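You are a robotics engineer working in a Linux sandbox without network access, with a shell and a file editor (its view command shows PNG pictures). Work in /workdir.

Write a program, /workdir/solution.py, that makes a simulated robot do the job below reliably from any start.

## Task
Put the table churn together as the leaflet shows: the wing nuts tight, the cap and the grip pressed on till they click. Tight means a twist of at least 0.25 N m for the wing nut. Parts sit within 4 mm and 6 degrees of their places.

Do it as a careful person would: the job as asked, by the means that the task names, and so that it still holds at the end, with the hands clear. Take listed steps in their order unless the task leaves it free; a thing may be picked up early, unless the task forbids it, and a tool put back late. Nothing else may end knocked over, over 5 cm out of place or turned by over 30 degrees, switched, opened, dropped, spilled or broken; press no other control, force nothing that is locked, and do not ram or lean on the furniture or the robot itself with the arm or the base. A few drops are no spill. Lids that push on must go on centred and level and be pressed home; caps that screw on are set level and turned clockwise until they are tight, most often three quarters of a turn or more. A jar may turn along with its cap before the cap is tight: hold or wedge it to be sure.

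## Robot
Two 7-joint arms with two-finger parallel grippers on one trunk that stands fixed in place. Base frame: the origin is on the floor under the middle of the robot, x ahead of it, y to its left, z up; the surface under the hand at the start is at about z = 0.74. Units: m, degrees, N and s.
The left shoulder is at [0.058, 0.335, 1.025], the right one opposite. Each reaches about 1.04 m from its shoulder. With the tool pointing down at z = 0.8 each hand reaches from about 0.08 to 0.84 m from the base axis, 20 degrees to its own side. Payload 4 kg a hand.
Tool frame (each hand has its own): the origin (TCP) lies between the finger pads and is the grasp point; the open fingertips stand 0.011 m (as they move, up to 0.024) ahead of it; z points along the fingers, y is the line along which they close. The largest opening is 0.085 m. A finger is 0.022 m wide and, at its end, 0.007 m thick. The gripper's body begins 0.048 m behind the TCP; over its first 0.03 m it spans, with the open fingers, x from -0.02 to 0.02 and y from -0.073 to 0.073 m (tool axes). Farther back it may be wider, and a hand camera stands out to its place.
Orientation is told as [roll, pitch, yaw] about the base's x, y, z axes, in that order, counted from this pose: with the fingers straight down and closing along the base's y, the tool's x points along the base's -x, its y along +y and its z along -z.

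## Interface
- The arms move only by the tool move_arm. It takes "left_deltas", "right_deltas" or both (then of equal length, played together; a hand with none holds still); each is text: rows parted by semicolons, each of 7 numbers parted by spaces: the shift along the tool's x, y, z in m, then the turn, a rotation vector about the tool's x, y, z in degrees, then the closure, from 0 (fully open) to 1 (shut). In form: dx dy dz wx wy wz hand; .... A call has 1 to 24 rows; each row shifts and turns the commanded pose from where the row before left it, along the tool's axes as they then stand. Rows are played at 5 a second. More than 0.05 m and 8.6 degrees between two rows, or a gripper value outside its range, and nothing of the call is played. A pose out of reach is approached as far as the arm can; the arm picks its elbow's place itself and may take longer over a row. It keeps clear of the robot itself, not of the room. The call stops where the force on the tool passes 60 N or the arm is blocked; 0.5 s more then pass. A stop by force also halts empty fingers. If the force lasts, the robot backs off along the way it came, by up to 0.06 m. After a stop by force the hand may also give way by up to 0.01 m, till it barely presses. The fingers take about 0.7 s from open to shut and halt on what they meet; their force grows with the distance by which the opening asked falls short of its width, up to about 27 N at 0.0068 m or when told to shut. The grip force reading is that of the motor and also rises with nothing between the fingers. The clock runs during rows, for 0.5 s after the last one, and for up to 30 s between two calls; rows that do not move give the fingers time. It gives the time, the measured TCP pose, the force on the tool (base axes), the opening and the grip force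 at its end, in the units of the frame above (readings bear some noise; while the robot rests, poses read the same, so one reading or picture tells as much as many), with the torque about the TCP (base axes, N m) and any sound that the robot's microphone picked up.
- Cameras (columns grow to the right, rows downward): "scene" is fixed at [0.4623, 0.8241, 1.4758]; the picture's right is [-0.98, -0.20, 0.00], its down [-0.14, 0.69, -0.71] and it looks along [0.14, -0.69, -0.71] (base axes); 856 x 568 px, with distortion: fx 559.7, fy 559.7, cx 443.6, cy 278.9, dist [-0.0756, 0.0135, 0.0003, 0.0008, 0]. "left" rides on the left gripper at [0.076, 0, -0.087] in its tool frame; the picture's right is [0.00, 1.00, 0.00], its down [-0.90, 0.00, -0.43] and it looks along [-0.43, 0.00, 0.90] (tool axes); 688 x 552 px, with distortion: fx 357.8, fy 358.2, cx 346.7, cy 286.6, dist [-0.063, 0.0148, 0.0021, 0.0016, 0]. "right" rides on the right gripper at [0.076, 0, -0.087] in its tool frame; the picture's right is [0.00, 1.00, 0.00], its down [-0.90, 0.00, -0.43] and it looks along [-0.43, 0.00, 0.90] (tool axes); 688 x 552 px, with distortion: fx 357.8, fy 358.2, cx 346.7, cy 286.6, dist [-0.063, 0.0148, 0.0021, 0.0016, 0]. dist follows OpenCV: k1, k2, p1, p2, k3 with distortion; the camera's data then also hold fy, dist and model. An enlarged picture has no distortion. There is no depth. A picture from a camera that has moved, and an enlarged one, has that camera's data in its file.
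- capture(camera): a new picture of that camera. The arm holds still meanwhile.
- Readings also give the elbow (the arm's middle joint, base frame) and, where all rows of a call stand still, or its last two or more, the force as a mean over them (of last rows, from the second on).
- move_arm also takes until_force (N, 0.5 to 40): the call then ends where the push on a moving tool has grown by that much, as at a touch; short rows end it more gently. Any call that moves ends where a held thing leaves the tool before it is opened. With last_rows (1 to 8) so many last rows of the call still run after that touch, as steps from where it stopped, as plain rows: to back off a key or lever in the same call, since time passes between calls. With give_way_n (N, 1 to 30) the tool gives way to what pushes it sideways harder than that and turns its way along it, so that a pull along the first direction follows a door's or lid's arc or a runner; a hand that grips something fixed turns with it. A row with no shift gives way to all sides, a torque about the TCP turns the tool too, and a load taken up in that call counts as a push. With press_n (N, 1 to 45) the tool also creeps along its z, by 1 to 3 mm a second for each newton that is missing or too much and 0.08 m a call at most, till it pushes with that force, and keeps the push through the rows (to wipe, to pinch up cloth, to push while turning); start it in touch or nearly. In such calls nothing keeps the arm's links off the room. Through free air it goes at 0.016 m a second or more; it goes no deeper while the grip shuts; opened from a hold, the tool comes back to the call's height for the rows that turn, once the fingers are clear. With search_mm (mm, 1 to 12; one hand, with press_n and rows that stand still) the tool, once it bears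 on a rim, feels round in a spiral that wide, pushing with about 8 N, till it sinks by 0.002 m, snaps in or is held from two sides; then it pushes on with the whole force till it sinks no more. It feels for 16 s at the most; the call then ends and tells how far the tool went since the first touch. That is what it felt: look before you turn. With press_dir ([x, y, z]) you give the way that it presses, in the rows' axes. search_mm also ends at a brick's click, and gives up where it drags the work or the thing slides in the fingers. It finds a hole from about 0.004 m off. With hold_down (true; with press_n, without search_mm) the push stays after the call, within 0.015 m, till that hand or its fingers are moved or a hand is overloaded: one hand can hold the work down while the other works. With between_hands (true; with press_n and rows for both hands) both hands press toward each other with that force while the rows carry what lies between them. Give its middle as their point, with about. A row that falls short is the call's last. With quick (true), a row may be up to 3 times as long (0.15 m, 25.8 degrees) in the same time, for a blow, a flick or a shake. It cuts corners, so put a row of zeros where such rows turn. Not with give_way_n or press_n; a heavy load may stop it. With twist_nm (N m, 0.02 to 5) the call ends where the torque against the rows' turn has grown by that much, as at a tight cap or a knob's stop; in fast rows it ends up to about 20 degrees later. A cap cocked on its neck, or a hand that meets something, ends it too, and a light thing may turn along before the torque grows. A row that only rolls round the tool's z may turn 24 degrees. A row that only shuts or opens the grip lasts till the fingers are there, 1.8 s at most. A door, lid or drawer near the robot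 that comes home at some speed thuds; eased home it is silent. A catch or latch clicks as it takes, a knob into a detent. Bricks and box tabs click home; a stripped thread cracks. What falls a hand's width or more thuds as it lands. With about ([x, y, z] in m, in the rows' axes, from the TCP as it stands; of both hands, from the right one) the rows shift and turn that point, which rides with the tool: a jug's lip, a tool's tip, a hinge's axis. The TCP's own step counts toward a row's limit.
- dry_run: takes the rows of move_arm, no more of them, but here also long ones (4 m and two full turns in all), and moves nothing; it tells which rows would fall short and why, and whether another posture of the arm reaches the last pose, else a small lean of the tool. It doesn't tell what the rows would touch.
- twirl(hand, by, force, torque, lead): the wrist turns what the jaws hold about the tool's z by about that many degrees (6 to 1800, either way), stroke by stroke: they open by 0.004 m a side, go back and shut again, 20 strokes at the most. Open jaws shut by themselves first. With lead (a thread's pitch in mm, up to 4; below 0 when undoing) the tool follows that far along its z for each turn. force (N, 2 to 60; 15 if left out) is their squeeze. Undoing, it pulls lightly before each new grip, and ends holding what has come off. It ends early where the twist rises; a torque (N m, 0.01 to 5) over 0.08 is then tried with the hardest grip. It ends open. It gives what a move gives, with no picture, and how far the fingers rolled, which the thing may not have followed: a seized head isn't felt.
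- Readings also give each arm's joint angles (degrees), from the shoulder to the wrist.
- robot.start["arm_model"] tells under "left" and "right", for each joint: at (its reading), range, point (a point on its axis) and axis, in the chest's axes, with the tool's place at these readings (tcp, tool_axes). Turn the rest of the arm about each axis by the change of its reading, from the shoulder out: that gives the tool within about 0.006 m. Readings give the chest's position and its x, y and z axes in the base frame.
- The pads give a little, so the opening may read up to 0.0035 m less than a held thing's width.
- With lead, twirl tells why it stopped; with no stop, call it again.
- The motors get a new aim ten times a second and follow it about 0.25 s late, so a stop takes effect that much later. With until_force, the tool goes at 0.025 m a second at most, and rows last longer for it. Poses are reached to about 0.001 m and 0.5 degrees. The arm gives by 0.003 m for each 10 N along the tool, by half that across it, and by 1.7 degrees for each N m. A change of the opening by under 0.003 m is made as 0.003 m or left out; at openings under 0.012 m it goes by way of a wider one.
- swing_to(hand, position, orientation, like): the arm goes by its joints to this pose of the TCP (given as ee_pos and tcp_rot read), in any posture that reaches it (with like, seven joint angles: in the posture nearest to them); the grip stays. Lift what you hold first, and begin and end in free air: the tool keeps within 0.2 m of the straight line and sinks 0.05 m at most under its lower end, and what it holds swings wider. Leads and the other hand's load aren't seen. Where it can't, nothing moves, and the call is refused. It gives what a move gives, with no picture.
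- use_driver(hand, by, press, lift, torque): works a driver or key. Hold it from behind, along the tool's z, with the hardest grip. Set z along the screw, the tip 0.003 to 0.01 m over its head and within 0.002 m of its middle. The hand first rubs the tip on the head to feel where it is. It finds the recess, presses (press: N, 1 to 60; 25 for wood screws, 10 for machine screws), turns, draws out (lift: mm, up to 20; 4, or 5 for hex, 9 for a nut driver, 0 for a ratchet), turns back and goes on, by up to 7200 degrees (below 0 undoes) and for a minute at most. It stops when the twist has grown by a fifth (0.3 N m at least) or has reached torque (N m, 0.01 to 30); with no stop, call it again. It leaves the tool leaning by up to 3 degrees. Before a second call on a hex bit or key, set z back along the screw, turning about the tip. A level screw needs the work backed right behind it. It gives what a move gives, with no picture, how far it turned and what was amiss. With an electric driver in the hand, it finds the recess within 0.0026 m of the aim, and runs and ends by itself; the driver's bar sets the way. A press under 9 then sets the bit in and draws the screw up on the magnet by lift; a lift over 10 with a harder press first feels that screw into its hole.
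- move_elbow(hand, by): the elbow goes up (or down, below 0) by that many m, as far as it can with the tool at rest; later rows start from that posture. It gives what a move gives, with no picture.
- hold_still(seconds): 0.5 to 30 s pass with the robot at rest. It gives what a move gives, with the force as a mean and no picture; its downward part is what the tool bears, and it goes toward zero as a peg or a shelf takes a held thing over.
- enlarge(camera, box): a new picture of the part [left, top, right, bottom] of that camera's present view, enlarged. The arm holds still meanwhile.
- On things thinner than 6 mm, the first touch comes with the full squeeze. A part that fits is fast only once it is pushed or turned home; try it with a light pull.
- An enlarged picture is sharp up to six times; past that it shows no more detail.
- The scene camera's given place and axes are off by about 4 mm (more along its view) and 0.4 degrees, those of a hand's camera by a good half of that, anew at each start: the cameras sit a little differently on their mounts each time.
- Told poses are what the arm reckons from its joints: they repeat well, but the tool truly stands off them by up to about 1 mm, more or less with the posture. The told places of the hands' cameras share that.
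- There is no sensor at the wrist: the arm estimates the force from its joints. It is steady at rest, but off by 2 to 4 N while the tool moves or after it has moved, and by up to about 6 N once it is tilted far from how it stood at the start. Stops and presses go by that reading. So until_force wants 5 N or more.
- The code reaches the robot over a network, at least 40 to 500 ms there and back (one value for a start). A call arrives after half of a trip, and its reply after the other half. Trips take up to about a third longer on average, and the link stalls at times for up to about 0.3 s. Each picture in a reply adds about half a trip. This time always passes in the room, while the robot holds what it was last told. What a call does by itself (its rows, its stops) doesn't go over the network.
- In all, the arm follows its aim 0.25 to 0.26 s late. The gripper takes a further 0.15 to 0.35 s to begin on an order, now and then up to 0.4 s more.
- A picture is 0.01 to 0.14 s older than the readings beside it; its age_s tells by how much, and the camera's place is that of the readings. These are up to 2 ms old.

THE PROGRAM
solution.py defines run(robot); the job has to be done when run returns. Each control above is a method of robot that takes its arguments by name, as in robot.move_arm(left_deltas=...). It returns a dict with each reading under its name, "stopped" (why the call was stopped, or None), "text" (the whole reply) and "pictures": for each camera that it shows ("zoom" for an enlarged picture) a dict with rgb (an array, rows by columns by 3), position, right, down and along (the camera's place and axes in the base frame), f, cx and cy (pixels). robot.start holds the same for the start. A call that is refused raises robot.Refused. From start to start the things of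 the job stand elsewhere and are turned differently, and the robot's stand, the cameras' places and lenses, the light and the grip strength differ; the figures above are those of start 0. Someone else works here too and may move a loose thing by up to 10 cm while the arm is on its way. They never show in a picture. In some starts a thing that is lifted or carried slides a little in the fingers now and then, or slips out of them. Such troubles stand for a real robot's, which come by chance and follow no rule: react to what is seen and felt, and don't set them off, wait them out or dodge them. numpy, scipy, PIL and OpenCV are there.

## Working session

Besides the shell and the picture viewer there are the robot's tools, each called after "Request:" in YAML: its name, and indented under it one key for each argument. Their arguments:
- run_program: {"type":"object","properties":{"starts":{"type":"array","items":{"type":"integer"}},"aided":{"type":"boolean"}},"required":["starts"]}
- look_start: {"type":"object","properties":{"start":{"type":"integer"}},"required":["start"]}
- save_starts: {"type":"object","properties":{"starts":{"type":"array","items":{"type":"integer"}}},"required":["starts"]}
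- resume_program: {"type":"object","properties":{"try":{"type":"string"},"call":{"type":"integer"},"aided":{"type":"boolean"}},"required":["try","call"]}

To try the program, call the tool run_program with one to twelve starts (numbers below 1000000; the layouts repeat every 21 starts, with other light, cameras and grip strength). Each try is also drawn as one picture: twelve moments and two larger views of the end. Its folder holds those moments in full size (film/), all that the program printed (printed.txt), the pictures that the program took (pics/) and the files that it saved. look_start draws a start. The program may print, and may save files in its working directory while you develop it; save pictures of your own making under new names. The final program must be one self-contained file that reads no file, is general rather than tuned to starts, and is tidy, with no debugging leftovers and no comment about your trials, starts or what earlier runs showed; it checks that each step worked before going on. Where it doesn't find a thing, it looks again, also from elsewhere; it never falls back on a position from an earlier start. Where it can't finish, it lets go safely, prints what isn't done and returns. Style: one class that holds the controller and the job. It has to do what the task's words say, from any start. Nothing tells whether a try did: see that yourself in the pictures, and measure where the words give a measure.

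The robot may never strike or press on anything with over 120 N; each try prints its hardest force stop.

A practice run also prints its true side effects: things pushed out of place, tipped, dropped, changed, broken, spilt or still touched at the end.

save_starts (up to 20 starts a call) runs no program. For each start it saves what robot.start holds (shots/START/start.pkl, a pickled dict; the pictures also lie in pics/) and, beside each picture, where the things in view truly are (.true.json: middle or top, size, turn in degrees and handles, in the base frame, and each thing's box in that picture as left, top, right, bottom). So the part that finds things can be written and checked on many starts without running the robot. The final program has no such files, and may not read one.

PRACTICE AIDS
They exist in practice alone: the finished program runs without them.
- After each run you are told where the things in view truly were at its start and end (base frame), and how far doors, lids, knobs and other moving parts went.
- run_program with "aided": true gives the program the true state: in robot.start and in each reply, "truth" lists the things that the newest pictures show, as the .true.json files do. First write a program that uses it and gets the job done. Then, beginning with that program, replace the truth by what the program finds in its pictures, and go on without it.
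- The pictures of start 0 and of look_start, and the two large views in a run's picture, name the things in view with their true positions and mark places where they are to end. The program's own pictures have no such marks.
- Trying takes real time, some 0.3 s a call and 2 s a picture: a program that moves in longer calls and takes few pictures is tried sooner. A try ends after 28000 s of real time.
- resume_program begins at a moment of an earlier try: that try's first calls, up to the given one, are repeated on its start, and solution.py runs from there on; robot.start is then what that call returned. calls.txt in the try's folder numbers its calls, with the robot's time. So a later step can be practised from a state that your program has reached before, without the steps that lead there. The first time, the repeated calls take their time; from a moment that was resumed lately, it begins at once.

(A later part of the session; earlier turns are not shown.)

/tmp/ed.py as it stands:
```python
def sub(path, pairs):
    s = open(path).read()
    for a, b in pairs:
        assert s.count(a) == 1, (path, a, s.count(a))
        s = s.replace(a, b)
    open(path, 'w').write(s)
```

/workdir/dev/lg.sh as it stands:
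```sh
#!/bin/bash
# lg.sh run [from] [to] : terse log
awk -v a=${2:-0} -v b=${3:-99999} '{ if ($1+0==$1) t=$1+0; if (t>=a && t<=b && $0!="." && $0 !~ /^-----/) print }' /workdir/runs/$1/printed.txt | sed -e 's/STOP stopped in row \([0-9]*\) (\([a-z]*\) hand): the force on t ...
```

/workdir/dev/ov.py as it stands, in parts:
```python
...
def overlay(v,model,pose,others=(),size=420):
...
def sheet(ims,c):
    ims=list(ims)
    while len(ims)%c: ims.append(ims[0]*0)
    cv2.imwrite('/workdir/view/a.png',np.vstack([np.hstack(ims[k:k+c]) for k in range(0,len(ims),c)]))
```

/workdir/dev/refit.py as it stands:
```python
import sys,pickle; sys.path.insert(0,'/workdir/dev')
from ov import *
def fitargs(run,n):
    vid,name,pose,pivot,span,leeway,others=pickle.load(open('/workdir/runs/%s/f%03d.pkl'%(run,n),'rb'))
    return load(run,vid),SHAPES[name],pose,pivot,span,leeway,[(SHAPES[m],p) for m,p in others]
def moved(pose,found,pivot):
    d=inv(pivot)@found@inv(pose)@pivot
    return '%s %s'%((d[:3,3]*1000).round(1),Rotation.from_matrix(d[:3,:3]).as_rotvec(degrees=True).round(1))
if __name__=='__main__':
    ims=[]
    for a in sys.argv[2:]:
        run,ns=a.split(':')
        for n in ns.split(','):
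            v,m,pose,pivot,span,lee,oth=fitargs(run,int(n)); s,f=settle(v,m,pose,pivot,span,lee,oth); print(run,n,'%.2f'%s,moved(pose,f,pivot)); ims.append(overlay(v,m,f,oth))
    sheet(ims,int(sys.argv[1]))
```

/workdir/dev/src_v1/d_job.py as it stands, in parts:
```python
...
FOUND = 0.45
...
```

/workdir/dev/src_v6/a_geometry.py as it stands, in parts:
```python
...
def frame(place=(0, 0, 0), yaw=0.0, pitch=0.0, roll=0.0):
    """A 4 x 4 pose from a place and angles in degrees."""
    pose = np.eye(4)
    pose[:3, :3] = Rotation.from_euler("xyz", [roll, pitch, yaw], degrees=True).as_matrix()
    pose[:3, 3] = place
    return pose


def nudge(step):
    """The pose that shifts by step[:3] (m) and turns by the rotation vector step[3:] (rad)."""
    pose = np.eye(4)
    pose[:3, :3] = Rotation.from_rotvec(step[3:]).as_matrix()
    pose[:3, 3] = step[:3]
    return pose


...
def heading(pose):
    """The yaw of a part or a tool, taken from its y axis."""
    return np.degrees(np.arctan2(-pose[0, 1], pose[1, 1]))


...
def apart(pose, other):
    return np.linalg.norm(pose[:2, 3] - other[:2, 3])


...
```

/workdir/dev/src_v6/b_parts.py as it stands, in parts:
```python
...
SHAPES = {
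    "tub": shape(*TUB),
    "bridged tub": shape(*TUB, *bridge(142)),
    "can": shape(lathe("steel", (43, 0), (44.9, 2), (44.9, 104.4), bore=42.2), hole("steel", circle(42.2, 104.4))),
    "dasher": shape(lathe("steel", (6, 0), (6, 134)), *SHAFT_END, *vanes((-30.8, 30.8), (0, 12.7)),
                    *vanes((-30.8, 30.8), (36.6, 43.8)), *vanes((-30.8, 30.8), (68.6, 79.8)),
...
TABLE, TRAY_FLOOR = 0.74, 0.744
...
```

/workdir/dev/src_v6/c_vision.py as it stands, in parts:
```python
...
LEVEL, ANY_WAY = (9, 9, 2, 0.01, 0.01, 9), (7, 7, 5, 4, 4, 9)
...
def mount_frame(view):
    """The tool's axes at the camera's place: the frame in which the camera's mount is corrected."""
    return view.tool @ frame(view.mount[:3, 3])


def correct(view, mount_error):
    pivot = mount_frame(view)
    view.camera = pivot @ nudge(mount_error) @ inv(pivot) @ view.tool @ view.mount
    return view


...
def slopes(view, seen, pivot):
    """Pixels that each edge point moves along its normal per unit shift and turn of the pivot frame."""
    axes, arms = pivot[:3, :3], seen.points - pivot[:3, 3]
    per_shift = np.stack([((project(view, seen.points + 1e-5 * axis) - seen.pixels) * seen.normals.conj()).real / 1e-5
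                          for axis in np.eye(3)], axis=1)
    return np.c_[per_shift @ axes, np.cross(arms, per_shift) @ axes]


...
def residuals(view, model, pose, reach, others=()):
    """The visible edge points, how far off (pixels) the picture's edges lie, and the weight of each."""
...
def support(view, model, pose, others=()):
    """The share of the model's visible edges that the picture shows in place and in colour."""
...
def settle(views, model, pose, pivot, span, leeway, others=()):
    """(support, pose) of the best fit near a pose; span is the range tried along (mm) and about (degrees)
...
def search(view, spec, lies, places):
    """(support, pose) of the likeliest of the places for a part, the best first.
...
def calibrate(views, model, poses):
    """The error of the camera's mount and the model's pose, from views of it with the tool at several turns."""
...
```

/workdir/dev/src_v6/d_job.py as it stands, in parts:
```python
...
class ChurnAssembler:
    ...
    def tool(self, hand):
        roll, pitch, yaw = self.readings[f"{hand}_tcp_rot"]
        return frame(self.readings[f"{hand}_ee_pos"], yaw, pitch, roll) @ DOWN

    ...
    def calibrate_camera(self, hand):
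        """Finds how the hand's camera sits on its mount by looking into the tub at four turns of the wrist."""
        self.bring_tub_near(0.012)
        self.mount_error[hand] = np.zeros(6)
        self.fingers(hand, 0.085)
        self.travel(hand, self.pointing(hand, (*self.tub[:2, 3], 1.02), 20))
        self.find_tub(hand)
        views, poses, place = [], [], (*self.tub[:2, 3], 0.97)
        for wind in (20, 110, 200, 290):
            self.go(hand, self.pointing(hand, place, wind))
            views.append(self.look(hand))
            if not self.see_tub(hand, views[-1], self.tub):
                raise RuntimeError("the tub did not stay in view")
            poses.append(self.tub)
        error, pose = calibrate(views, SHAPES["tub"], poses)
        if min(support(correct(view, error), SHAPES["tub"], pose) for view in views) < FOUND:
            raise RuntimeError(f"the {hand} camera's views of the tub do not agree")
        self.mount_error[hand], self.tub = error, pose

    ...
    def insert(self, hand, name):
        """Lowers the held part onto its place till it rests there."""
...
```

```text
truly, at the end (base frame, m): churn tub middle [0.524, 0.09, 0.825], turned 149.0 degrees; cream can middle [0.525, 0.089, 0.806], turned -155.0 degrees; dasher middle [0.523, 0.089, 0.84], turned 151.0 degrees; can lid middle [0.524, 0.089, 0.864], turned -108.0 degrees; red bridge middle [0.524, 0.089, 0.889], turned -31.0 degrees; black crank middle [0.51, 0.066, 0.918], turned -121.0 degrees; wing nut middle [0.604, 0.042, 0.906], turned -49.0 degrees; wing nut middle [0.444, 0.138, 0.906], turned -41.0 degrees; shaft cap middle [0.523, 0.089, 0.92], turned 179.0 degrees; wooden grip middle [0.495, 0.041, 0.934], turned 131.0 degrees; cream can tray middle [0.564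, 0.4, 0.747], turned -109.0 degrees; crank tray middle [0.571, -0.16, 0.747], turned -92.0 degrees
--------------------------------------------------------------------------------------------------------------------------------------------------------------------------------------------------------------------------------------------------------------------------------------------------------------------------------------------------------------------------------------------------------------------------------------------------------------------------------------------------------------------------------------------------------------------------------------------------------------------------------------------------------------------------------------------------------------------------------------------------------------------------------------------------------------------------------------------------------------------------------------------------------------------------------------------------------------------------------------------------------------------------------------------------------------------------------------------------------------------------------------------------------------------------------------------------------------------------------------------------------------------------------------------------------------------------------------------------------------------------------------------------------------------------------------------------------------------------------------------------------------------------------------------------------------------------------------------------------------------------------------------------------------------------------------------------------------------------------------------------------------------------------------------------------------------------------------------------------------------------------------------------------------------------------------------------------------------------------------------------------------------------------------------------------------------------------------------------------------------------------------------------------------------------------------------------------------------------------------------------------------------------------------------------------------------------------------------------------------------------------------------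-------------------------------------------------------------------------------------------------------------------------------------------------------------------------------------------------------

start 129: the program ran to its end; ended at 963 s after 483 calls; force stops 0; side effects: none; picture: runs/031_start129/film.png
truly, at the start (base frame, m): churn tub middle [0.565, 0.016, 0.825], turned 74.0 degrees; cream can middle [0.605, 0.39, 0.796], turned -77.0 degrees; dasher middle [0.553, 0.281, 0.826], turned -57.0 degrees; can lid middle [0.463, 0.361, 0.757], turned -77.0 degrees; red bridge middle [0.562, -0.195, 0.751], turned -2.0 degrees; black crank middle [0.463, -0.301, 0.766], turned 177.0 degrees; wing nut middle [0.644, -0.268, 0.754], turned -22.0 degrees; wing nut middle [0.641, -0.334, 0.754], turned 8.0 degrees; shaft cap middle [0.574, -0.261, 0.752], turned 26.0 degrees; wooden grip middle [0.557, -0.331, 0.767], turned -92.0 degrees; cream can tray middle [0.547, 0.331, 0.747], turned -77.0 degrees; crank tray middle [0.559, -0.265, 0.747], turned -92.0 degrees; leaflet middle [0.884, 0.116, 0.873], turned -90.0 degrees
truly, at the end (base frame, m): churn tub middle [0.549, 0.005, 0.825], turned 67.0 degrees; cream can middle [0.55, 0.005, 0.806], turned -14.0 degrees; dasher middle [0.55, 0.005, 0.84], turned 63.0 degrees; can lid middle [0.55, 0.005, 0.864], turned -72.0 degrees; red bridge middle [0.549, 0.006, 0.889], turned -113.0 degrees; black crank middle [0.527, 0.016, 0.918], turned 155.0 degrees; wing nut middle [0.585, 0.091, 0.906], turned -51.0 degrees; wing nut middle [0.513, -0.081, 0.906], turned 117.0 degrees; shaft cap middle [0.55, 0.005, 0.92], turned 89.0 degrees; wooden grip middle [0.5, 0.028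, 0.934], turned -15.0 degrees; cream can tray middle [0.547, 0.331, 0.747], turned -77.0 degrees; crank tray middle [0.559, -0.265, 0.747], turned -92.0 degrees
------------------------------------------------------------------------------------------------------------------------------------------------------------------------------------------------------------------------------------------------------------------------------------------------------------------------------------------------------------------------------------------------------------------------------------------------------------------------------------------------------------------------------------------------------------------------------------------------------------------------------------------------------------------------------------------------------------------------------------------------------------------------------------------------------------------------------------------------------------------------------------------------------------------------------------------------------------------------------------------------------------------------------------------------------------------------------------------------------------------------------------------------------------------------------------------------------------------------------------------------------------------------------------------------------------------------------------------------------------------------------------------------------------------------------------------------------------------------------------------------------------------------------------------------------------------------------------------------------------------------------------------------------------------------------------------------------------------------------------------------------------------------------------------------------------------------------------------------------------------------------------------------------------------------------------------------------------------------------------------------------------------------------------------------------------------------------------------------------------------------------------------------------------------------------------------------------------------------------------------------------------------------------------------------------------------------------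---------------------------------------------------------------------------------------------------------------------------------------------------------------------------------------------------------------------------------------------------------------------

start 130: the program ran to its end; ended at 862 s after 493 calls; force stops 0; side effects: none; picture: runs/031_start130/film.png
truly, at the start (base frame, m): churn tub middle [0.42, -0.063, 0.825], turned -45.0 degrees; cream can middle [0.614, 0.262, 0.796], turned -87.0 degrees; dasher middle [0.544, 0.163, 0.826], turned -67.0 degrees; can lid middle [0.482, 0.28, 0.757], turned -172.0 degrees; red bridge middle [0.594, -0.308, 0.751], turned -17.0 degrees; black crank middle [0.48, -0.358, 0.766], turned 53.0 degrees; wing nut middle [0.655, -0.4, 0.754], turned -37.0 degrees; wing nut middle [0.636, -0.463, 0.754], turned -7.0 degrees; shaft cap middle [0.552, -0.395, 0.752], turned -171.0 degrees; wooden grip middle [0.555, -0.438, 0.767], turned -107.0 degrees; crank tray middle [0.574, -0.375, 0.747], turned -107.0 degrees; cream can tray middle [0.547, 0.213, 0.747], turned -87.0 degrees; leaflet middle [0.896, -0.079, 0.873], turned -94.0 degrees
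truly, at the end (base frame, m): churn tub middle [0.42, -0.055, 0.825], turned -52.0 degrees; cream can middle [0.419, -0.055, 0.806], turned -135.0 degrees; dasher middle [0.42, -0.055, 0.84], turned 36.0 degrees; can lid middle [0.42, -0.054, 0.864], turned -164.0 degrees; red bridge middle [0.42, -0.054, 0.889], turned -52.0 degrees; black crank middle [0.399, -0.071, 0.918], turned -143.0 degrees; wing nut middle [0.363, 0.018, 0.906], turned -39.0 degrees; wing nut middle [0.477, -0.129, 0.906], turned 115.0 degrees; shaft cap middle [0.42, -0.055, 0.92], turned -38.0 degrees; wooden grip middle [0.375, -0.088, 0.934], turned -37.0 degrees; crank tray middle [0.574, -0.375, 0.747], turned -107.0 degrees; cream can tray middle [0.547, 0.213, 0.747], turned -87.0 degrees
----------------------------------------------------------------------------------------------------------------------------------------------------------------------------------------------------------------------------------------------------------------------------------------------------------------------------------------------------------------------------------------------------------------------------------------------------------------------------------------------------------------------------------------------------------------------------------------------------------------------------------------------------------------------------------------------------------------------------------------------------------------------------------------------------------------------------------------------------------------------------------------------------------------------------------------------------------------------------------------------------------------------------------------------------------------------------------------------------------------------------------------------------------------------------------------------------------------------------------------------------------------------------------------------------------------------------------------------------------------------------------------------------------------------------------------------------------------------------------------------------------------------------------------------------------------------------------------------------------------------------------------------------------------------------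-----------------------------------------------------------------------------------------------------------------------------------------------------------------------------------------------------------------------------------------------------------------------------------------------------------------------------------------------------------------------------------------------------------------------------------------------------------------------------------------------------------------------------------------------------------------------------------------------------------------------------------------------------------------------------------------------------------------------------------------------------------------------------------------------------------------------------------------------------------------------------------------------------------------------

start 131: the program ran to its end; ended at 1161 s after 526 calls; force stops 0; side effects: none; picture: runs/031_start131/film.png
truly, at the start (base frame, m): churn tub middle [0.638, 0.023, 0.825], turned 30.0 degrees; cream can middle [0.661, 0.374, 0.796], turned -84.0 degrees; dasher middle [0.597, 0.271, 0.826], turned -64.0 degrees; can lid middle [0.517, 0.361, 0.757], turned -84.0 degrees; red bridge middle [0.622, -0.2, 0.751], turned 10.0 degrees; black crank middle [0.545, -0.308, 0.766], turned -66.0 degrees; wing nut middle [0.718, -0.254, 0.754], turned -10.0 degrees; wing nut middle [0.73, -0.319, 0.754], turned 20.0 degrees; shaft cap middle [0.634, -0.269, 0.752], turned -80.0 degrees; wooden grip middle [0.629, -0.331, 0.756], turned 145.0 degrees; cream can tray middle [0.597, 0.321, 0.747], turned -84.0 degrees; crank tray middle [0.634, -0.269, 0.747], turned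 -80.0 degrees
truly, at the end (base frame, m): churn tub middle [0.538, -0.005, 0.825], turned 36.0 degrees; cream can middle [0.537, -0.005, 0.806], turned -50.0 degrees; dasher middle [0.539, -0.005, 0.84], turned -144.0 degrees; can lid middle [0.538, -0.005, 0.864], turned -80.0 degrees; red bridge middle [0.538, -0.006, 0.889], turned -144.0 degrees; black crank middle [0.524, 0.016, 0.918], turned 125.0 degrees; wing nut middle [0.613, 0.049, 0.906], turned -41.0 degrees; wing nut middle [0.462, -0.059, 0.906], turned 130.0 degrees; shaft cap middle [0.539, -0.005, 0.92], turned 173.0 degrees; wooden grip middle [0.508, 0.04, 0.934], turned 143.0 degrees; cream can tray middle [0.597, 0.321, 0.747], turned -84.0 degrees; crank tray middle [0.631, -0.267, 0.747], turned -81.0 degrees
-------------------------------------------------------------------------------------------------------------------------------------------------------------------------------------------------------------------------------------------------------------------------------------------------------------------------------------------------------------------------------------------------------------------------------------------------------------------------------------------------------------------------------------------------------------------------------------------------------------------------------------------------------------------------------------------------------------------------------------------------------------------------------------------------------------------------------------------------------------------------------------------------------------------------------------------------------------------------------------------------------------------------------------------------------------------------------------------------------------------------------------------------------------------------------------------------------------------------------------------------------------------------------------------------------------------------------------------------------------------------------------------------------------------------------------------------------------------------------------------------------------------------------------------------------------------------------------------------------------------------------------------------------------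--------------------------------------------------------------------------------------------------------------------------------------------------------------------------------------------------------------------------------------------------------------------------------------------------------------------------------------------------------------------------------------------------------------------------------------------------------------------------------------------------------------------------------------------------------------------------------------------------------------------------------------------------------------------------------------------------------------------------------------------------------------------------------------------------------------------------------------------------------------------------------------------------------------------------------------

start 132: the program ran to its end; ended at 1080 s after 527 calls; force stops 0; side effects: none; picture: runs/031_start132/film.png
truly, at the start (base frame, m): churn tub middle [0.598, -0.034, 0.825], turned -150.0 degrees; cream can middle [0.65, 0.332, 0.796], turned -90.0 degrees; dasher middle [0.575, 0.236, 0.826], turned -70.0 degrees; can lid middle [0.505, 0.334, 0.757], turned -90.0 degrees; red bridge middle [0.554, -0.275, 0.751], turned 1.0 degrees; black crank middle [0.475, -0.372, 0.766], turned -81.0 degrees; wing nut middle [0.641, -0.343, 0.754], turned -19.0 degrees; wing nut middle [0.642, -0.409, 0.754], turned 11.0 degrees; shaft cap middle [0.556, -0.345, 0.752], turned -89.0 degrees; wooden grip middle [0.526, -0.39, 0.756], turned 170.0 degrees; cream can tray middle [0.58, 0.286, 0.747], turned -90.0 degrees; crank tray middle [0.556, -0.345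, 0.747], turned -89.0 degrees
truly, at the end (base frame, m): churn tub middle [0.558, -0.04, 0.825], turned -156.0 degrees; cream can middle [0.559, -0.04, 0.806], turned -69.0 degrees; dasher middle [0.558, -0.041, 0.84], turned 23.0 degrees; can lid middle [0.558, -0.04, 0.864], turned -67.0 degrees; red bridge middle [0.558, -0.04, 0.889], turned 24.0 degrees; black crank middle [0.569, -0.065, 0.918], turned -66.0 degrees; wing nut middle [0.473, -0.077, 0.906], turned -61.0 degrees; wing nut middle [0.643, -0.002, 0.906], turned 124.0 degrees; shaft cap middle [0.558, -0.041, 0.92], turned 51.0 degrees; wooden grip middle [0.581, -0.092, 0.934], turned -5.0 degrees; crank tray middle [0.556, -0.345, 0.747], turned -89.0 degrees; cream can tray middle [0.58, 0.286, 0.747], turned -90.0 degrees
--------------------------------------------------------------------------------------------------------------------------------------------------------------------------------------------------------------------------------------------------------------------------------------------------------------------------------------------------------------------------------------------------------------------------------------------------------------------------------------------------------------------------------------------------------------------------------------------------------------------------------------------------------------------------------------------------------------------------------------------------------------------------------------------------------------------------------------------------------------------------------------------------------------------------------------------------------------------------------------------------------------------------------------------------------------------------------------------------------------------------------------------------------------------------------------------------------------------------------------------------------------------------------------------------------------------------------------------------------------------------------------------------------------------------------------------------------------------------------------------------------------------------------------------------------------------------------------------------------------------------------------------------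-------------------------------------------------------------------------------------------------------------------------------------------------------------------------------------------------------------------------------------------------------------------------------------------------------------------------------------------------------------------------------------------------------------------------------------------------------------------------------------------------------------------------------------------------------------------------------------------------------------------------------------------------------------------------------------------------------------------------------------------------------------------------------------------------------------------------------------------------------------------------------------------------------------------------------------------------

start 133: the program ran to its end; ended at 1016 s after 538 calls; force stops 0; side effects: none; picture: runs/031_start133/film.png
truly, at the start (base frame, m): churn tub middle [0.674, 0.071, 0.825], turned -72.0 degrees; cream can middle [0.7, 0.42, 0.796], turned -89.0 degrees; dasher middle [0.626, 0.324, 0.826], turned -69.0 degrees; can lid middle [0.555, 0.422, 0.757], turned -89.0 degrees; red bridge middle [0.663, -0.161, 0.751], turned -4.0 degrees; black crank middle [0.544, -0.295, 0.766], turned 59.0 degrees; wing nut middle [0.743, -0.237, 0.754], turned -24.0 degrees; wing nut middle [0.738, -0.303, 0.754], turned 6.0 degrees; shaft cap middle [0.621, -0.287, 0.752], turned -19.0 degrees; wooden grip middle [0.568, -0.213, 0.756], turned -141.0 degrees; cream can tray middle [0.631, 0.375, 0.747], turned -89.0 degrees; crank tray middle [0.658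, -0.231, 0.747], turned -94.0 degrees
truly, at the end (base frame, m): churn tub middle [0.572, 0.03, 0.825], turned -85.0 degrees; cream can middle [0.573, 0.03, 0.806], turned -13.0 degrees; dasher middle [0.573, 0.031, 0.84], turned -172.0 degrees; can lid middle [0.573, 0.031, 0.864], turned -84.0 degrees; red bridge middle [0.572, 0.03, 0.889], turned -84.0 degrees; black crank middle [0.548, 0.028, 0.918], turned -173.0 degrees; wing nut middle [0.563, 0.122, 0.906], turned -51.0 degrees; wing nut middle [0.58, -0.063, 0.906], turned -64.0 degrees; shaft cap middle [0.573, 0.031, 0.92], turned -124.0 degrees; wooden grip middle [0.519, 0.024, 0.934], turned 168.0 degrees; cream can tray middle [0.631, 0.375, 0.747], turned -89.0 degrees; crank tray middle [0.658, -0.231, 0.747], turned -94.0 degrees
--------------------------------------------------------------------------------------------------------------------------------------------------------------------------------------------------------------------------------------------------------------------------------------------------------------------------------------------------------------------------------------------------------------------------------------------------------------------------------------------------------------------------------------------------------------------------------------------------------------------------------------------------------------------------------------------------------------------------------------------------------------------------------------------------------------------------------------------------------------------------------------------------------------------------------------------------------------------------------------------------------------------------------------------------------------------------------------------------------------------------------------------------------------------------------------------------------------------------------------------------------------------------------------------------------------------------------------------------------------------------------------------------------------------------------------------------------------------------------------------------------------------------------------------------------------------------------------------------------------------------------------------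-------------------------------------------------------------------------------------------------------------------------------------------------------------------------------------------------------------------------------------------------------------------------------------------------------------------------------------------------------------------------------------------------------------------------------------------------------------------------------------------------------------------------------------------------------------------------------------------------------------------------------------------------------------------------------------------------------------------------------------------------------------------------------------------------------------------------------------------------------------------------------------------------------------------------------------------------------

start 134: the program ran to its end; ended at 974 s after 481 calls; force stops 0; side effects: none; picture: runs/031_start134/film.png
truly, at the start (base frame, m): churn tub middle [0.602, 0.129, 0.825], turned 116.0 degrees; cream can middle [0.625, 0.467, 0.796], turned -91.0 degrees; dasher middle [0.548, 0.374, 0.826], turned -71.0 degrees; can lid middle [0.48, 0.473, 0.757], turned -91.0 degrees; red bridge middle [0.53, -0.105, 0.751], turned 3.0 degrees; black crank middle [0.455, -0.216, 0.766], turned 16.0 degrees; wing nut middle [0.618, -0.171, 0.754], turned -17.0 degrees; wing nut middle [0.621, -0.237, 0.754], turned 13.0 degrees; shaft cap middle [0.546, -0.182, 0.752], turned 98.0 degrees; wooden grip middle [0.548, -0.237, 0.756], turned -2.0 degrees; crank tray middle [0.533, -0.175, 0.747], turned -87.0 degrees
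truly, at the end (base frame, m): churn tub middle [0.551, 0.083, 0.825], turned 120.0 degrees; cream can middle [0.551, 0.084, 0.806], turned 4.0 degrees; dasher middle [0.552, 0.083, 0.84], turned -148.0 degrees; can lid middle [0.552, 0.084, 0.864], turned -91.0 degrees; red bridge middle [0.551, 0.083, 0.889], turned -60.0 degrees; black crank middle [0.53, 0.07, 0.918], turned -149.0 degrees; wing nut middle [0.598, 0.003, 0.906], turned -52.0 degrees; wing nut middle [0.504, 0.163, 0.906], turned 143.0 degrees; shaft cap middle [0.552, 0.083, 0.92], turned 58.0 degrees; wooden grip middle [0.505, 0.055, 0.934], turned 156.0 degrees; cream can tray middle [0.554, 0.424, 0.747], turned -91.0 degrees; crank tray middle [0.533, -0.175, 0.747], turned -87.0 degrees
--------------------------------------------------------------------------------------------------------------------------------------------------------------------------------------------------------------------------------------------------------------------------------------------------------------------------------------------------------------------------------------------------------------------------------------------------------------------------------------------------------------------------------------------------------------------------------------------------------------------------------------------------------------------------------------------------------------------------------------------------------------------------------------------------------------------------------------------------------------------------------------------------------------------------------------------------------------------------------------------------------------------------------------------------------------------------------------------------------------------------------------------------------------------------------------------------------------------------------------------------------------------------------------------------------------------------------------------------------------------------------------------------------------------------------------------------------------------------------------------------------------------------------------------------------------------------------------------------------------------------------------------------------------------------------------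-------------------------------------------------------------------------------------------------------------------------------------------------------------------------------------------------------------------------------------------------------------------------------------------------------------------------------------------------------------------------------------------------------------------------------------------------------------------------------------------------------------------------------------------------------------------------------------------------------------------------------------------------------------------------------------------------------------------------------------------------------------------------------------------------------------------------------------------------------------------------------------------------------------
```

```bash
cd /workdir && cat > dev/brief.sh <<'EOF'
#!/bin/bash
# brief.sh runs... : one line a run: troubles, top twists, nut heights, snaps
for r in "$@"; do p=$r/printed.txt
echo "${r#runs/*_start} | $(tail -2 $p | head -1 | cut -c1-60) | twist $(awk '/===/{if(p)printf "%s ",m; p=($4=="first"||$4=="second"); m=-1; n=0} p&&/torque grew/{n=1} p&&n&&/ play /{for(i=1;i<=NF;i++) if($i=="Mz"&&$(i+1)>m) m=$(i+1)}' $p)| nuts $(grep -E "fit#[0-9]+ v[0-9]+ nut" $p | tr -d '[]' | awk '$8>885 && $8<906 && $5>0.6 {printf "%s ", $8}')| snaps $(grep -c snap $p) | $(grep -E 'SLIP' $p | awk '{printf "slip:%s ", $3}') $(grep -E 'HEARD' $p | grep -v snap | awk '{printf "heard:%s ", $3}')"
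grep -E "Trouble|Traceback" $p | grep -v "left the tool" | cut -c1-110 | sed 's/^/      /'; done
EOF
chmod +x dev/brief.sh; dev/brief.sh runs/031_*
```

```text
123 | The churn is put together. | twist 0.71 0.64 | nuts 896.3 894.2 | snaps 2 |  
124 | The churn is put together. | twist 0.54 0.59 | nuts 896.1 896.3 | snaps 2 |  
125 | The churn is put together. | twist 0.74 0.68 | nuts 893.7 895.3 | snaps 2 |  
126 | The churn is put together. | twist 0.52 0.55 | nuts 895.8 896.2 | snaps 2 |  
      Trouble: the crank is no longer where it was
127 | The churn is put together. | twist 0.52 0.67 | nuts 896.5 896. | snaps 2 |  
      Trouble: the left camera's views of the tub do not agree
      Trouble: the left camera's views of the tub do not agree
      Trouble: the left camera's views of the tub do not agree
      Trouble: the left camera's views of the tub do not agree
      Trouble: the grip is no longer where it was
128 | The churn is put together. | twist 0.64 0.89 | nuts 894.2 896.3 | snaps 2 |  
129 | The churn is put together. | twist 0.57 0.34 | nuts 896.6 896. | snaps 2 |  
      Trouble: the grip is no longer where it was
130 | The churn is put together. | twist 0.71 0.63 | nuts 895.9 895. | snaps 2 |  
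      Trouble: the first nut is no longer where it was
131 | The churn is put together. | twist 0.37 0.51 | nuts 896.9 896.3 | snaps 2 |  
      Trouble: the second nut is no longer where it was
132 | The churn is put together. | twist 0.53 0.59 | nuts 896.9 896.9 | snaps 2 |  
      Trouble: the second nut is no longer where it was
133 | The churn is put together. | twist 0.77 0.83 | nuts 896.3 896. | snaps 2 |  
      Trouble: the lid is no longer where it was
134 | The churn is put together. | twist 0.69 0.69 | nuts 896.4 896.6 | snaps 2 |  
```

```bash
cd /workdir && W=130 dev/lg.sh 031_start127 0 150 | cut -c1-135 | head -70; for r in 129 131; do echo "# $r"; awk '/===/{p=($4=="first"||$4=="second"); if(p)printf "\n%s: ",$4} p&&/torque grew/{printf "| "} p&&/ play /{for(i=1;i<=NF;i++) if($i=="Mz") printf "%s ",$(i+1)} p&&/bridged tub/{for(i=1;i<=NF;i++) if($i~/^y/) printf "[tub %s] ",$i}' runs/031_start$r/printed.txt; echo; done
```

```text
 0.0 === straighten left real 0 cpu 1
 0.0 === straighten right real 0 cpu 1
 0.0 === bring_tub_near real 0 cpu 1
 4.4 search v1 tub 3.8s 0.80 [566.6 97.7 735.7] y5.3 l0.0 | 0.14 [554.4 99.3 740.5] y18.2 l0.0
 4.4 fit#1 v1 tub 0.80 [566.6 97.8 735.5] y5.3 l0.0 moved [0. 0. -0.2] [-0. -0. -0.]
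 10.7 fit#2 v2 tub 0.79 [566.6 97.1 736. ] y5.2 l0.0 moved [-0.1 -0.6 0.4] [-0. -0. -0.1]
 10.7 slide left [566.6 97.1 736. ] y5.2 l0.0 -> [516.6 47.1 736. ] y5.2 l0.0 strain 0.064 -> 0.000
 18.9 fit#3 v3 tub 0.80 [561.1 91.5 735.4] y5.1 l0.0 moved [-6. -5.1 -0.6] [0. 0. -0.2]
 25.0 lower from [-0. 0.7 98.9] to [-0.2 0.1 -1.9] tcp [511.7 33. 846.5] y140.2 l0.1 F [0.8 0.2 -1.4] Mz 0.03 o 40.3 J [23, 43, -1
 26.3 shut tcp [513.4 34.6 847. ] y140.1 l2.1 F [2.4 0. -0.3] Mz -0.04 o 10.9 J [24, 43, -16, 82, 16, 56, -6]
 37.5 fit#4 v4 tub 0.87 [515.8 47.1 736.8] y5.8 l0.0 moved [-1.7 0.1 -3.2] [-0. -0. 0.3]
 37.5 === calibrate_camera right real 48 cpu 8
 46.0 fit#5 v5 tub 0.87 [515.2 43.3 734.6] y6.4 l0.0 moved [-1. -3.7 -2.2] [-0. 0. 0.5]
 47.5 fit#6 v6 tub 0.81 [515.6 43.6 734.4] y6.4 l0.0 moved [0.4 0.2 -0.2] [-0. 0. 0.1]
 51.2 fit#7 v7 tub 0.82 [511.9 42.8 734.6] y6.5 l0.0 moved [-3.7 -0.4 0.2] [-0. 0. 0.1]
 54.7 fit#8 v8 tub 0.84 [511.1 46.1 734.7] y6.4 l0.0 moved [-0.4 3.4 0.1] [0. -0. -0.1]
 58.2 fit#9 v9 tub 0.82 [514.7 47.1 734.5] y6.5 l0.0 moved [3.7 0.6 -0.2] [-0. -0. 0.1]
 58.2 cal [1.8 1.6 -5.4] [-8. -4. -2.] [513.3 44.9 740. ] y6.4 l0.0
 58.2 === calibrate_camera left real 67 cpu 10
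 69.8 fit#10 v10 tub 0.83 [516.9 46.3 736.2] y5.8 l0.0 moved [3.7 1. -3.8] [-0. -0. -0.6]
 71.3 fit#11 v11 tub 0.80 [516.7 46.4 736.3] y5.7 l0.0 moved [-0.2 0.1 0. ] [-0. -0. -0.1]
 74.8 fit#12 v12 tub 0.82 [510.9 45.1 735.5] y5.8 l0.0 moved [-5.9 -0.7 -0.7] [0. -0. 0.1]
 78.5 fit#13 v13 tub 0.82 [511.8 39.9 735.7] y5.7 l0.0 moved [0.4 -5.3 0.1] [0. 0. -0.1]
 82.0 fit#14 v14 tub 0.83 [516.8 41.8 735.3] y5.8 l0.0 moved [5.2 1.4 -0.4] [-0. 0. 0.2]
Trouble: the left camera's views of the tub do not agree
 93.9 fit#15 v15 tub 0.85 [517.1 46.4 735.8] y5.8 l0.0 moved [0.8 4.6 0.5] [-0. -0. -0.]
 95.4 fit#16 v16 tub 0.82 [516.6 46.2 736.1] y5.7 l0.0 moved [-0.6 -0.2 0.3] [-0. -0. -0.1]
 98.9 fit#17 v17 tub 0.81 [510.6 45.1 735.6] y5.9 l0.0 moved [-6.1 -0.5 -0.4] [0. -0. 0.2]
 102.6 fit#18 v18 tub 0.82 [511.8 39.9 735.4] y5.7 l0.0 moved [0.7 -5.3 -0.2] [0. 0. -0.2]
 106.2 fit#19 v19 tub 0.84 [517. 41.9 735.4] y5.8 l0.0 moved [5.3 1.4 -0. ] [-0. 0. 0.2]
Trouble: the left camera's views of the tub do not agree
 117.9 fit#20 v20 tub 0.85 [516.8 46.2 735.5] y5.8 l0.0 moved [0.2 4.3 0.1] [-0. -0. -0.]
 119.6 fit#21 v21 tub 0.81 [516.5 46.3 736. ] y5.7 l0.0 moved [-0.3 0.1 0.4] [-0. -0. -0.1]
 123.2 fit#22 v22 tub 0.82 [510.5 45.2 735.5] y5.8 l0.0 moved [-6. -0.5 -0.5] [0. -0. 0.1]
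 126.9 fit#23 v23 tub 0.82 [511.7 40.1 735.5] y5.7 l0.0 moved [0.7 -5.2 -0. ] [0. 0. -0.1]
 130.5 fit#24 v24 tub 0.84 [516.9 41.7 735.2] y5.9 l0.0 moved [5.3 1.1 -0.2] [-0. 0. 0.2]
Trouble: the left camera's views of the tub do not agree
 142.2 fit#25 v25 tub 0.85 [516.7 46.5 735.6] y5.8 l0.0 moved [0.3 4.8 0.4] [-0. -0. -0.]
 143.8 fit#26 v26 tub 0.81 [516.2 46.1 735.7] y5.7 l0.0 moved [-0.5 -0.4 0.1] [-0. -0. -0.1]
 147.4 fit#27 v27 tub 0.82 [510.4 45.3 735.6] y5.8 l0.0 moved [-5.8 -0.2 -0.2] [0. -0. 0.1]
# 129

first: [tub y73.6] -0.03 -0.04 -0.08 -0.15 0.09 -0.15 -0.03 -0.22 -0.14 -0.17 -0.07 -0.20 | -0.16 0.17 0.29 0.25 0.49 0.57 [tub y68.7] 
second: [tub y68.7] -0.17 -0.04 -0.03 -0.34 -0.15 -0.11 -0.24 -0.20 -0.18 -0.25 -0.20 -0.18 | -0.12 0.13 0.25 0.24 0.08 0.34 [tub y67.1] 
# 131

first: [tub y38.0] -0.34 -0.08 -0.21 -0.17 -0.31 -0.24 -0.29 -0.13 -0.32 -0.13 -0.17 -0.15 | -0.11 0.26 0.05 0.13 0.15 0.29 0.37 [tub y37.8] 
second: [tub y37.9] -0.07 -0.10 -0.11 -0.31 -0.09 -0.16 | -0.21 -0.20 -0.21 -0.28 -0.20 -0.16 -0.05 -0.17 -0.23 0.08 -0.14 -0.04 -0.26 -0.03 | -0.16 0.15 0.45 0.49 0.51 [tub y35.5] 
```

```bash
cd /workdir && W=130 dev/lg.sh 031_start127 150 200 | cut -c1-135 | head -12; cat > /tmp/t4.py <<'EOF'
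import sys,pickle; sys.path.insert(0,'/workdir/dev')
from refit import *
np.set_printoptions(precision=2,suppress=True,linewidth=160)
run='031_start127'
views=[];poses=[]
for n in (11,12,13,14):
    v,m,pose,pivot,span,lee,oth=fitargs(run,n); s,f=settle([v],m,pose,pivot,span,lee,oth); views.append(v); poses.append(f); print(s,f[:3,3]*1000,heading(v.tool))
model=SHAPES['tub']
turns = np.vstack([np.c_[np.eye(2), -view.tool[:2, :2]] for view in views])
plain = np.linalg.lstsq(turns, np.concatenate([pose[:2, 3] for pose in poses]), rcond=None)[0]
error = np.r_[plain[2:], np.mean([pose[2, 3] for pose in poses]) - TABLE, 0, 0, 0]
pose = frame((*plain[:2], TABLE), heading(poses[0]))
stiffness = 1 / np.r_[[0.002] * 3, [0.003] * 3, 1, 1, 1] ** 2
def show(): print(error[:3]*1000,np.degrees(error[3:]),pose[:3,3]*1000,'%.2f'%heading(pose),[round(support(correct(v,error),model,pose),2) for v in views])
show()
for reach in (0.003, 0.002, 0.002, 0.0015, 0.001, 0.0007, 0.0005):
    normal, pull = np.diag(stiffness), -stiffness * np.r_[error, 0, 0, 0]
    for view in views:
        seen, offsets, weights = residuals(correct(view, error), model, pose, reach)
        rates = np.c_[-slopes(view, seen, mount_frame(view)), slopes(view, seen, pose)[:, [0, 1, 5]]]
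        normal, pull = normal + rates.T @ (rates * weights[:, None]), pull + rates.T @ (weights * offsets)
    change = np.linalg.solve(normal, pull)
    error, pose = error + change[:6], pose @ nudge(np.r_[change[6:8], 0, 0, 0, change[8]]); show()
sheet([overlay(v,model,pose,[]) for v in views],4)
EOF
python3 /tmp/t4.py
```

```text
 151.0 fit#28 v28 tub 0.83 [511.8 39.9 735.3] y5.7 l0.0 moved [0.8 -5.5 -0.3] [0. 0. -0.1]
 154.6 fit#29 v29 tub 0.83 [516.9 41.9 735.2] y5.8 l0.0 moved [5.2 1.5 -0. ] [-0. 0. 0.2]
Trouble: the left camera's views of the tub do not agree
 166.2 fit#30 v30 tub 0.85 [516.4 46.3 735.4] y5.8 l0.0 moved [-0. 4.4 0.2] [-0. -0. -0.]
 167.8 fit#31 v31 tub 0.82 [516.4 46.3 736. ] y5.7 l0.0 moved [-0. 0. 0.6] [-0. -0. -0.1]
 171.4 fit#32 v32 tub 0.81 [510.6 45.3 735.5] y5.8 l0.0 moved [-5.9 -0.5 -0.5] [0. -0. 0.1]
 175.1 fit#33 v33 tub 0.83 [511.6 40.3 735.4] y5.7 l0.0 moved [0.5 -5.1 -0.1] [0. 0. -0.1]
 178.7 fit#34 v34 tub 0.83 [516.8 41.8 735.1] y5.9 l0.0 moved [5.4 1.1 -0.3] [-0. 0. 0.2]
 178.7 cal [0.3 -3.4 -5.1] [-0. 23. 3.] [513.7 43.5 740. ] y5.7 l0.0
 178.7 === fit can real 190 cpu 21
 187.9 search v35 can 0.4s 0.83 [616.4 415.5 743.9] y-0.9 l0.0 | 0.26 [752.8 28.6 743. ] y0.5 l0.0
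 187.9 fit#35 v36 can 0.85 [616.4 415.2 745.3] y-1.3 l0.0 moved [-0. -0.2 1.5] [0. 0. -0.4]
0.7950787899938663 [516.73  46.4  736.29] -12.299127345564147
0.8077815461068318 [510.88  45.15 735.53] 77.59999999999998
0.8303516162104676 [511.81  39.93 735.68] 168.1
0.8202427392862872 [516.83  41.81 735.26] -102.09982546698618
[ 1.37 -3.47 -4.31] [0. 0. 0.] [514.06  43.32 740.  ] 5.70 [0.56, 0.76, 0.8, 0.59]
[ 0.75 -3.41 -4.71] [-0.04  0.14  0.16] [514.05  43.3  740.  ] 5.59 [0.54, 0.79, 0.82, 0.63]
[ 0.56 -3.48 -4.81] [-0.03  0.19  0.11] [514.02  43.29 740.  ] 5.65 [0.53, 0.8, 0.82, 0.64]
[ 0.45 -3.47 -4.87] [-0.03  0.21  0.11] [514.    43.29 740.  ] 5.65 [0.5, 0.8, 0.82, 0.66]
[ 0.45 -3.48 -4.86] [-0.02  0.21  0.08] [513.98  43.28 740.  ] 5.69 [0.46, 0.8, 0.82, 0.68]
[ 0.44 -3.46 -4.85] [-0.02  0.2   0.08] [513.96  43.28 740.  ] 5.68 [0.44, 0.8, 0.83, 0.71]
[ 0.44 -3.44 -4.85] [-0.02  0.2   0.08] [513.94  43.29 740.  ] 5.68 [0.43, 0.8, 0.82, 0.74]
[ 0.43 -3.43 -4.85] [-0.02  0.19  0.08] [513.92  43.3  740.  ] 5.68 [0.42, 0.8, 0.82, 0.76]
```

```bash
cd /workdir && cat > /tmp/t5.py <<'EOF'
import sys,pickle,glob,re; sys.path.insert(0,'/workdir/dev')
from refit import *
res=[]
for p in sorted(glob.glob('/workdir/runs/0[23][901]_start1??/printed.txt')):
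    run=p.split('/')[-2]; L=open(p).read().split('\n')
    for i,l in enumerate(L):
        if '  cal ' in l or 'do not agree' in l:
            ns=[int(re.search(r'fit#(\d+)',x).group(1)) for x in L[i-4:i] if 'fit#' in x]
            if len(ns)!=4: continue
            views=[];poses=[]
            for n in ns:
                v,m,pose,pivot,span,lee,oth=fitargs(run,n); views.append(v); poses.append(settle([v],m,pose,pivot,span,lee,oth)[1])
            e,pose=calibrate(views,m,poses)
            sup=min(support(correct(v,e),m,pose) for v in views)
            res.append((max(apart(pose,settle([v],m,pose,pose,(4,4,0,0,0,0),LEVEL)[1]) for v in views)*1000,sup,run[-3:],np.abs(e[:3]).max()*1000))
print(len(res),'spread mm',['%.2f/%.2f/%s'%r[:3] for r in sorted(res,reverse=True)[:10]],'median %.2f'%np.median([r[0] for r in res]))
print('lowest support',['%.2f/%s'%(r[1],r[2]) for r in sorted(res,key=lambda r:r[1])[:10]],'largest mount error %.1f'%max(r[3] for r in res))
EOF
python3 /tmp/t5.py
```

```text
74 spread mm ['1.08/0.34/127', '1.00/0.37/127', '0.87/0.44/127', '0.84/0.42/127', '0.84/0.45/127', '0.37/0.74/126', '0.35/0.74/130', '0.33/0.75/133', '0.30/0.80/124', '0.30/0.76/111'] median 0.16
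lowest support ['0.34/127', '0.37/127', '0.42/127', '0.44/127', '0.45/127', '0.70/110', '0.72/110', '0.73/129', '0.73/115', '0.74/130'] largest mount error 6.3
```

```bash
cd /workdir && cat > /tmp/e3.py <<'EOF'
import sys; sys.path.insert(0,'/workdir/dev')
from ed import sub
sub('/workdir/src/d_job.py',[
('''        if min(support(correct(view, error), SHAPES["tub"], pose) for view in views) < FOUND:
            raise RuntimeError(f"the {hand} camera's views of the tub do not agree")
''','''        for view in views:
            share, found = settle([correct(view, error)], SHAPES["tub"], pose, pose, (4, 4, 0, 0, 0, 0), LEVEL)
            if share < FOUND or apart(found, pose) > 0.002:
                raise RuntimeError(f"the {hand} camera's views of the tub do not agree")
'''),
])
EOF
python3 /tmp/e3.py && python3 dev/build.py dev
for r in runs/03[01]_*; do grep "fit#" $r/printed.txt | tr -s ' ' | sed 's/^ //' | awk -v r=${r#runs/*_start} '{k=$4; s=$5; if($4=="bridged"||$4=="shaft"){k=$4"_"$5; s=$6}; key=r" "$3" "k; if(!(key in b)||s>b[key]){b[key]=s; t[key]=$1" "$2}} END{for(k in b) if(b[k]<0.5) print k,b[k],t[k]}'; done | column -c 200
```

```text
bash: column: command not found
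```

```bash
cd /workdir && cat > dev/weakest.sh <<'EOF'
#!/bin/bash
# weakest.sh limit runs... : pictures whose best fit of a model stayed under the limit
lim=$1; shift
for r in "$@"; do grep "fit#" $r/printed.txt | tr -s ' ' | sed 's/^ //' | awk -v lim=$lim -v r=${r#runs/*_start} '{k=$4; s=$5; if($4=="bridged"||$4=="shaft"){k=$4"_"$5; s=$6}; key=r" "$3" "k; if(!(key in b)||s>b[key]){b[key]=s; t[key]=$2}} END{for(k in b) if(b[k]<lim) printf "%s %s %s; ", k,b[k],t[k]}'; done; echo
EOF
chmod +x dev/weakest.sh; dev/weakest.sh 0.5 runs/03[01]_*; echo; for r in runs/029_* runs/03[01]_*; do grep -E "STUDY" $r/printed.txt | awk -v r=${r#runs/*_start} '{for(i=1;i<=NF;i++) if($i ~ /^[0-9]+s$/) printf "%s %s %s; ", r,$(i-2),$(i-1)}'; done; echo; echo "inserts that needed more than one lowering:"; for r in runs/029_* runs/03[01]_*; do awk -v r=${r#runs/*_start} '/===/{if(n>0&&n>lim)printf "%s %s:%d; ",r,k,n; k=$4; n=0; lim=2} /LIFT/{n=0} / lower from/{n++}' $r/printed.txt; done
```

```text
112 v68 bridged_tub 0.14 fit#69; 113 v54 bridged_tub 0.20 fit#61; 117 v51 nut 0.00 fit#61; 117 v68 bridged_tub 0.49 fit#76; 118 v49 bridge 0.44 fit#61; 121 v1 tub 0.10 fit#1; 121 v2 tub 0.15 fit#3; 122 v32 dasher 0.49 fit#44; 122 v70 nut 0.00 fit#73; 122 v75 bridged_tub 0.45 fit#77; 123 v4 tub 0.36 fit#4; 124 v56 bridged_tub 0.15 fit#65; 125 v2 tub 0.45 fit#2; 125 v3 tub 0.32 fit#3; 126 v67 crank 0.06 fit#72; 127 v76 bridged_tub 0.06 fit#82; 127 v106 grip 0.00 fit#117; 128 v4 tub 0.24 fit#4; 129 v85 grip 0.00 fit#99; 130 v48 nut 0.00 fit#58; 131 v66 nut 0.00 fit#72; 132 v60 nut 0.00 fit#64; 133 v35 lid 0.00 fit#47; 133 v59 bridged_tub 0.12 fit#68; 

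100 dasher 0.77; 100 bridge 0.89; 100 grip 0.69; 100 grip 0.65; 101 dasher 0.74; 101 grip 0.75; 102 crank 0.85; 102 grip 0.67; 102 grip 0.72; 103 grip 0.69; 103 grip 0.72; 104 dasher 0.79; 105 can 0.81; 106 dasher 0.76; 106 grip 0.74; 107 dasher 0.79; 107 grip 0.75; 107 grip 0.69; 108 dasher 0.80; 108 nut 0.87; 109 dasher 0.78; 110 dasher 0.72; 110 bridge 0.87; 110 grip 0.74; 110 grip 0.78; 111 dasher 0.74; 111 grip 0.63; 111 grip 0.70; 112 dasher 0.78; 112 crank 0.88; 112 grip 0.00; 112 grip 0.66; 112 grip 0.71; 113 grip 0.71; 113 grip 0.83; 114 crank 0.85; 114 grip 0.71; 114 grip 0.67; 115 dasher 0.80; 115 grip 0.68; 115 grip 0.80; 116 dasher 0.76; 116 grip 0.71; 116 grip 0.70; 117 dasher 0.81; 117 crank 0.78; 117 crank 0.85; 118 dasher 0.71; 118 dasher 0.77; 119 dasher 0.73; 119 lid 0.84; 119 lid 0.83; 119 grip 0.69; 119 grip 0.79; 120 grip 0.66; 121 dasher 0.75; 121 grip 0.71; 121 grip 0.71; 122 dasher 0.79; 122 lid 0.80; 122 bridge 0.87; 122 grip 0.70; 123 crank 0.86; 123 grip 0.74; 123 grip 0.72; 124 dasher 0.78; 124 grip 0.78; 124 grip 0.69; 127 dasher 0.78; 127 grip 0.73; 128 dasher 0.79; 128 grip 0.73; 128 grip 0.72; 129 dasher 0.77; 130 dasher 0.78; 130 grip 0.73; 131 dasher 0.81; 131 bridge 0.86; 131 grip 0.82; 131 grip 0.73; 132 dasher 0.79; 132 grip 0.69; 132 grip 0.69; 133 dasher 0.78; 133 crank 0.86; 133 grip 0.56; 133 grip 0.75; 134 grip 0.65; 134 grip 0.61; 
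inserts that needed more than one lowering:
100 cap:3; 101 cap:3; 102 real:3; 102 cap:3; 103 dasher:7; 104 cap:3; 106 dasher:7; 107 cap:3; 108 bridge:7; 109 cap:3; 110 cap:3; 112 lid:7; 113 cap:3; 115 cap:3; 118 cap:3; 118 grip:3; 119 cap:3; 123 cap:3; 125 cap:3; 126 cap:3; 128 real:3; 129 grip:3; 130 cap:3; 130 grip:3; 132 cap:3; 
```

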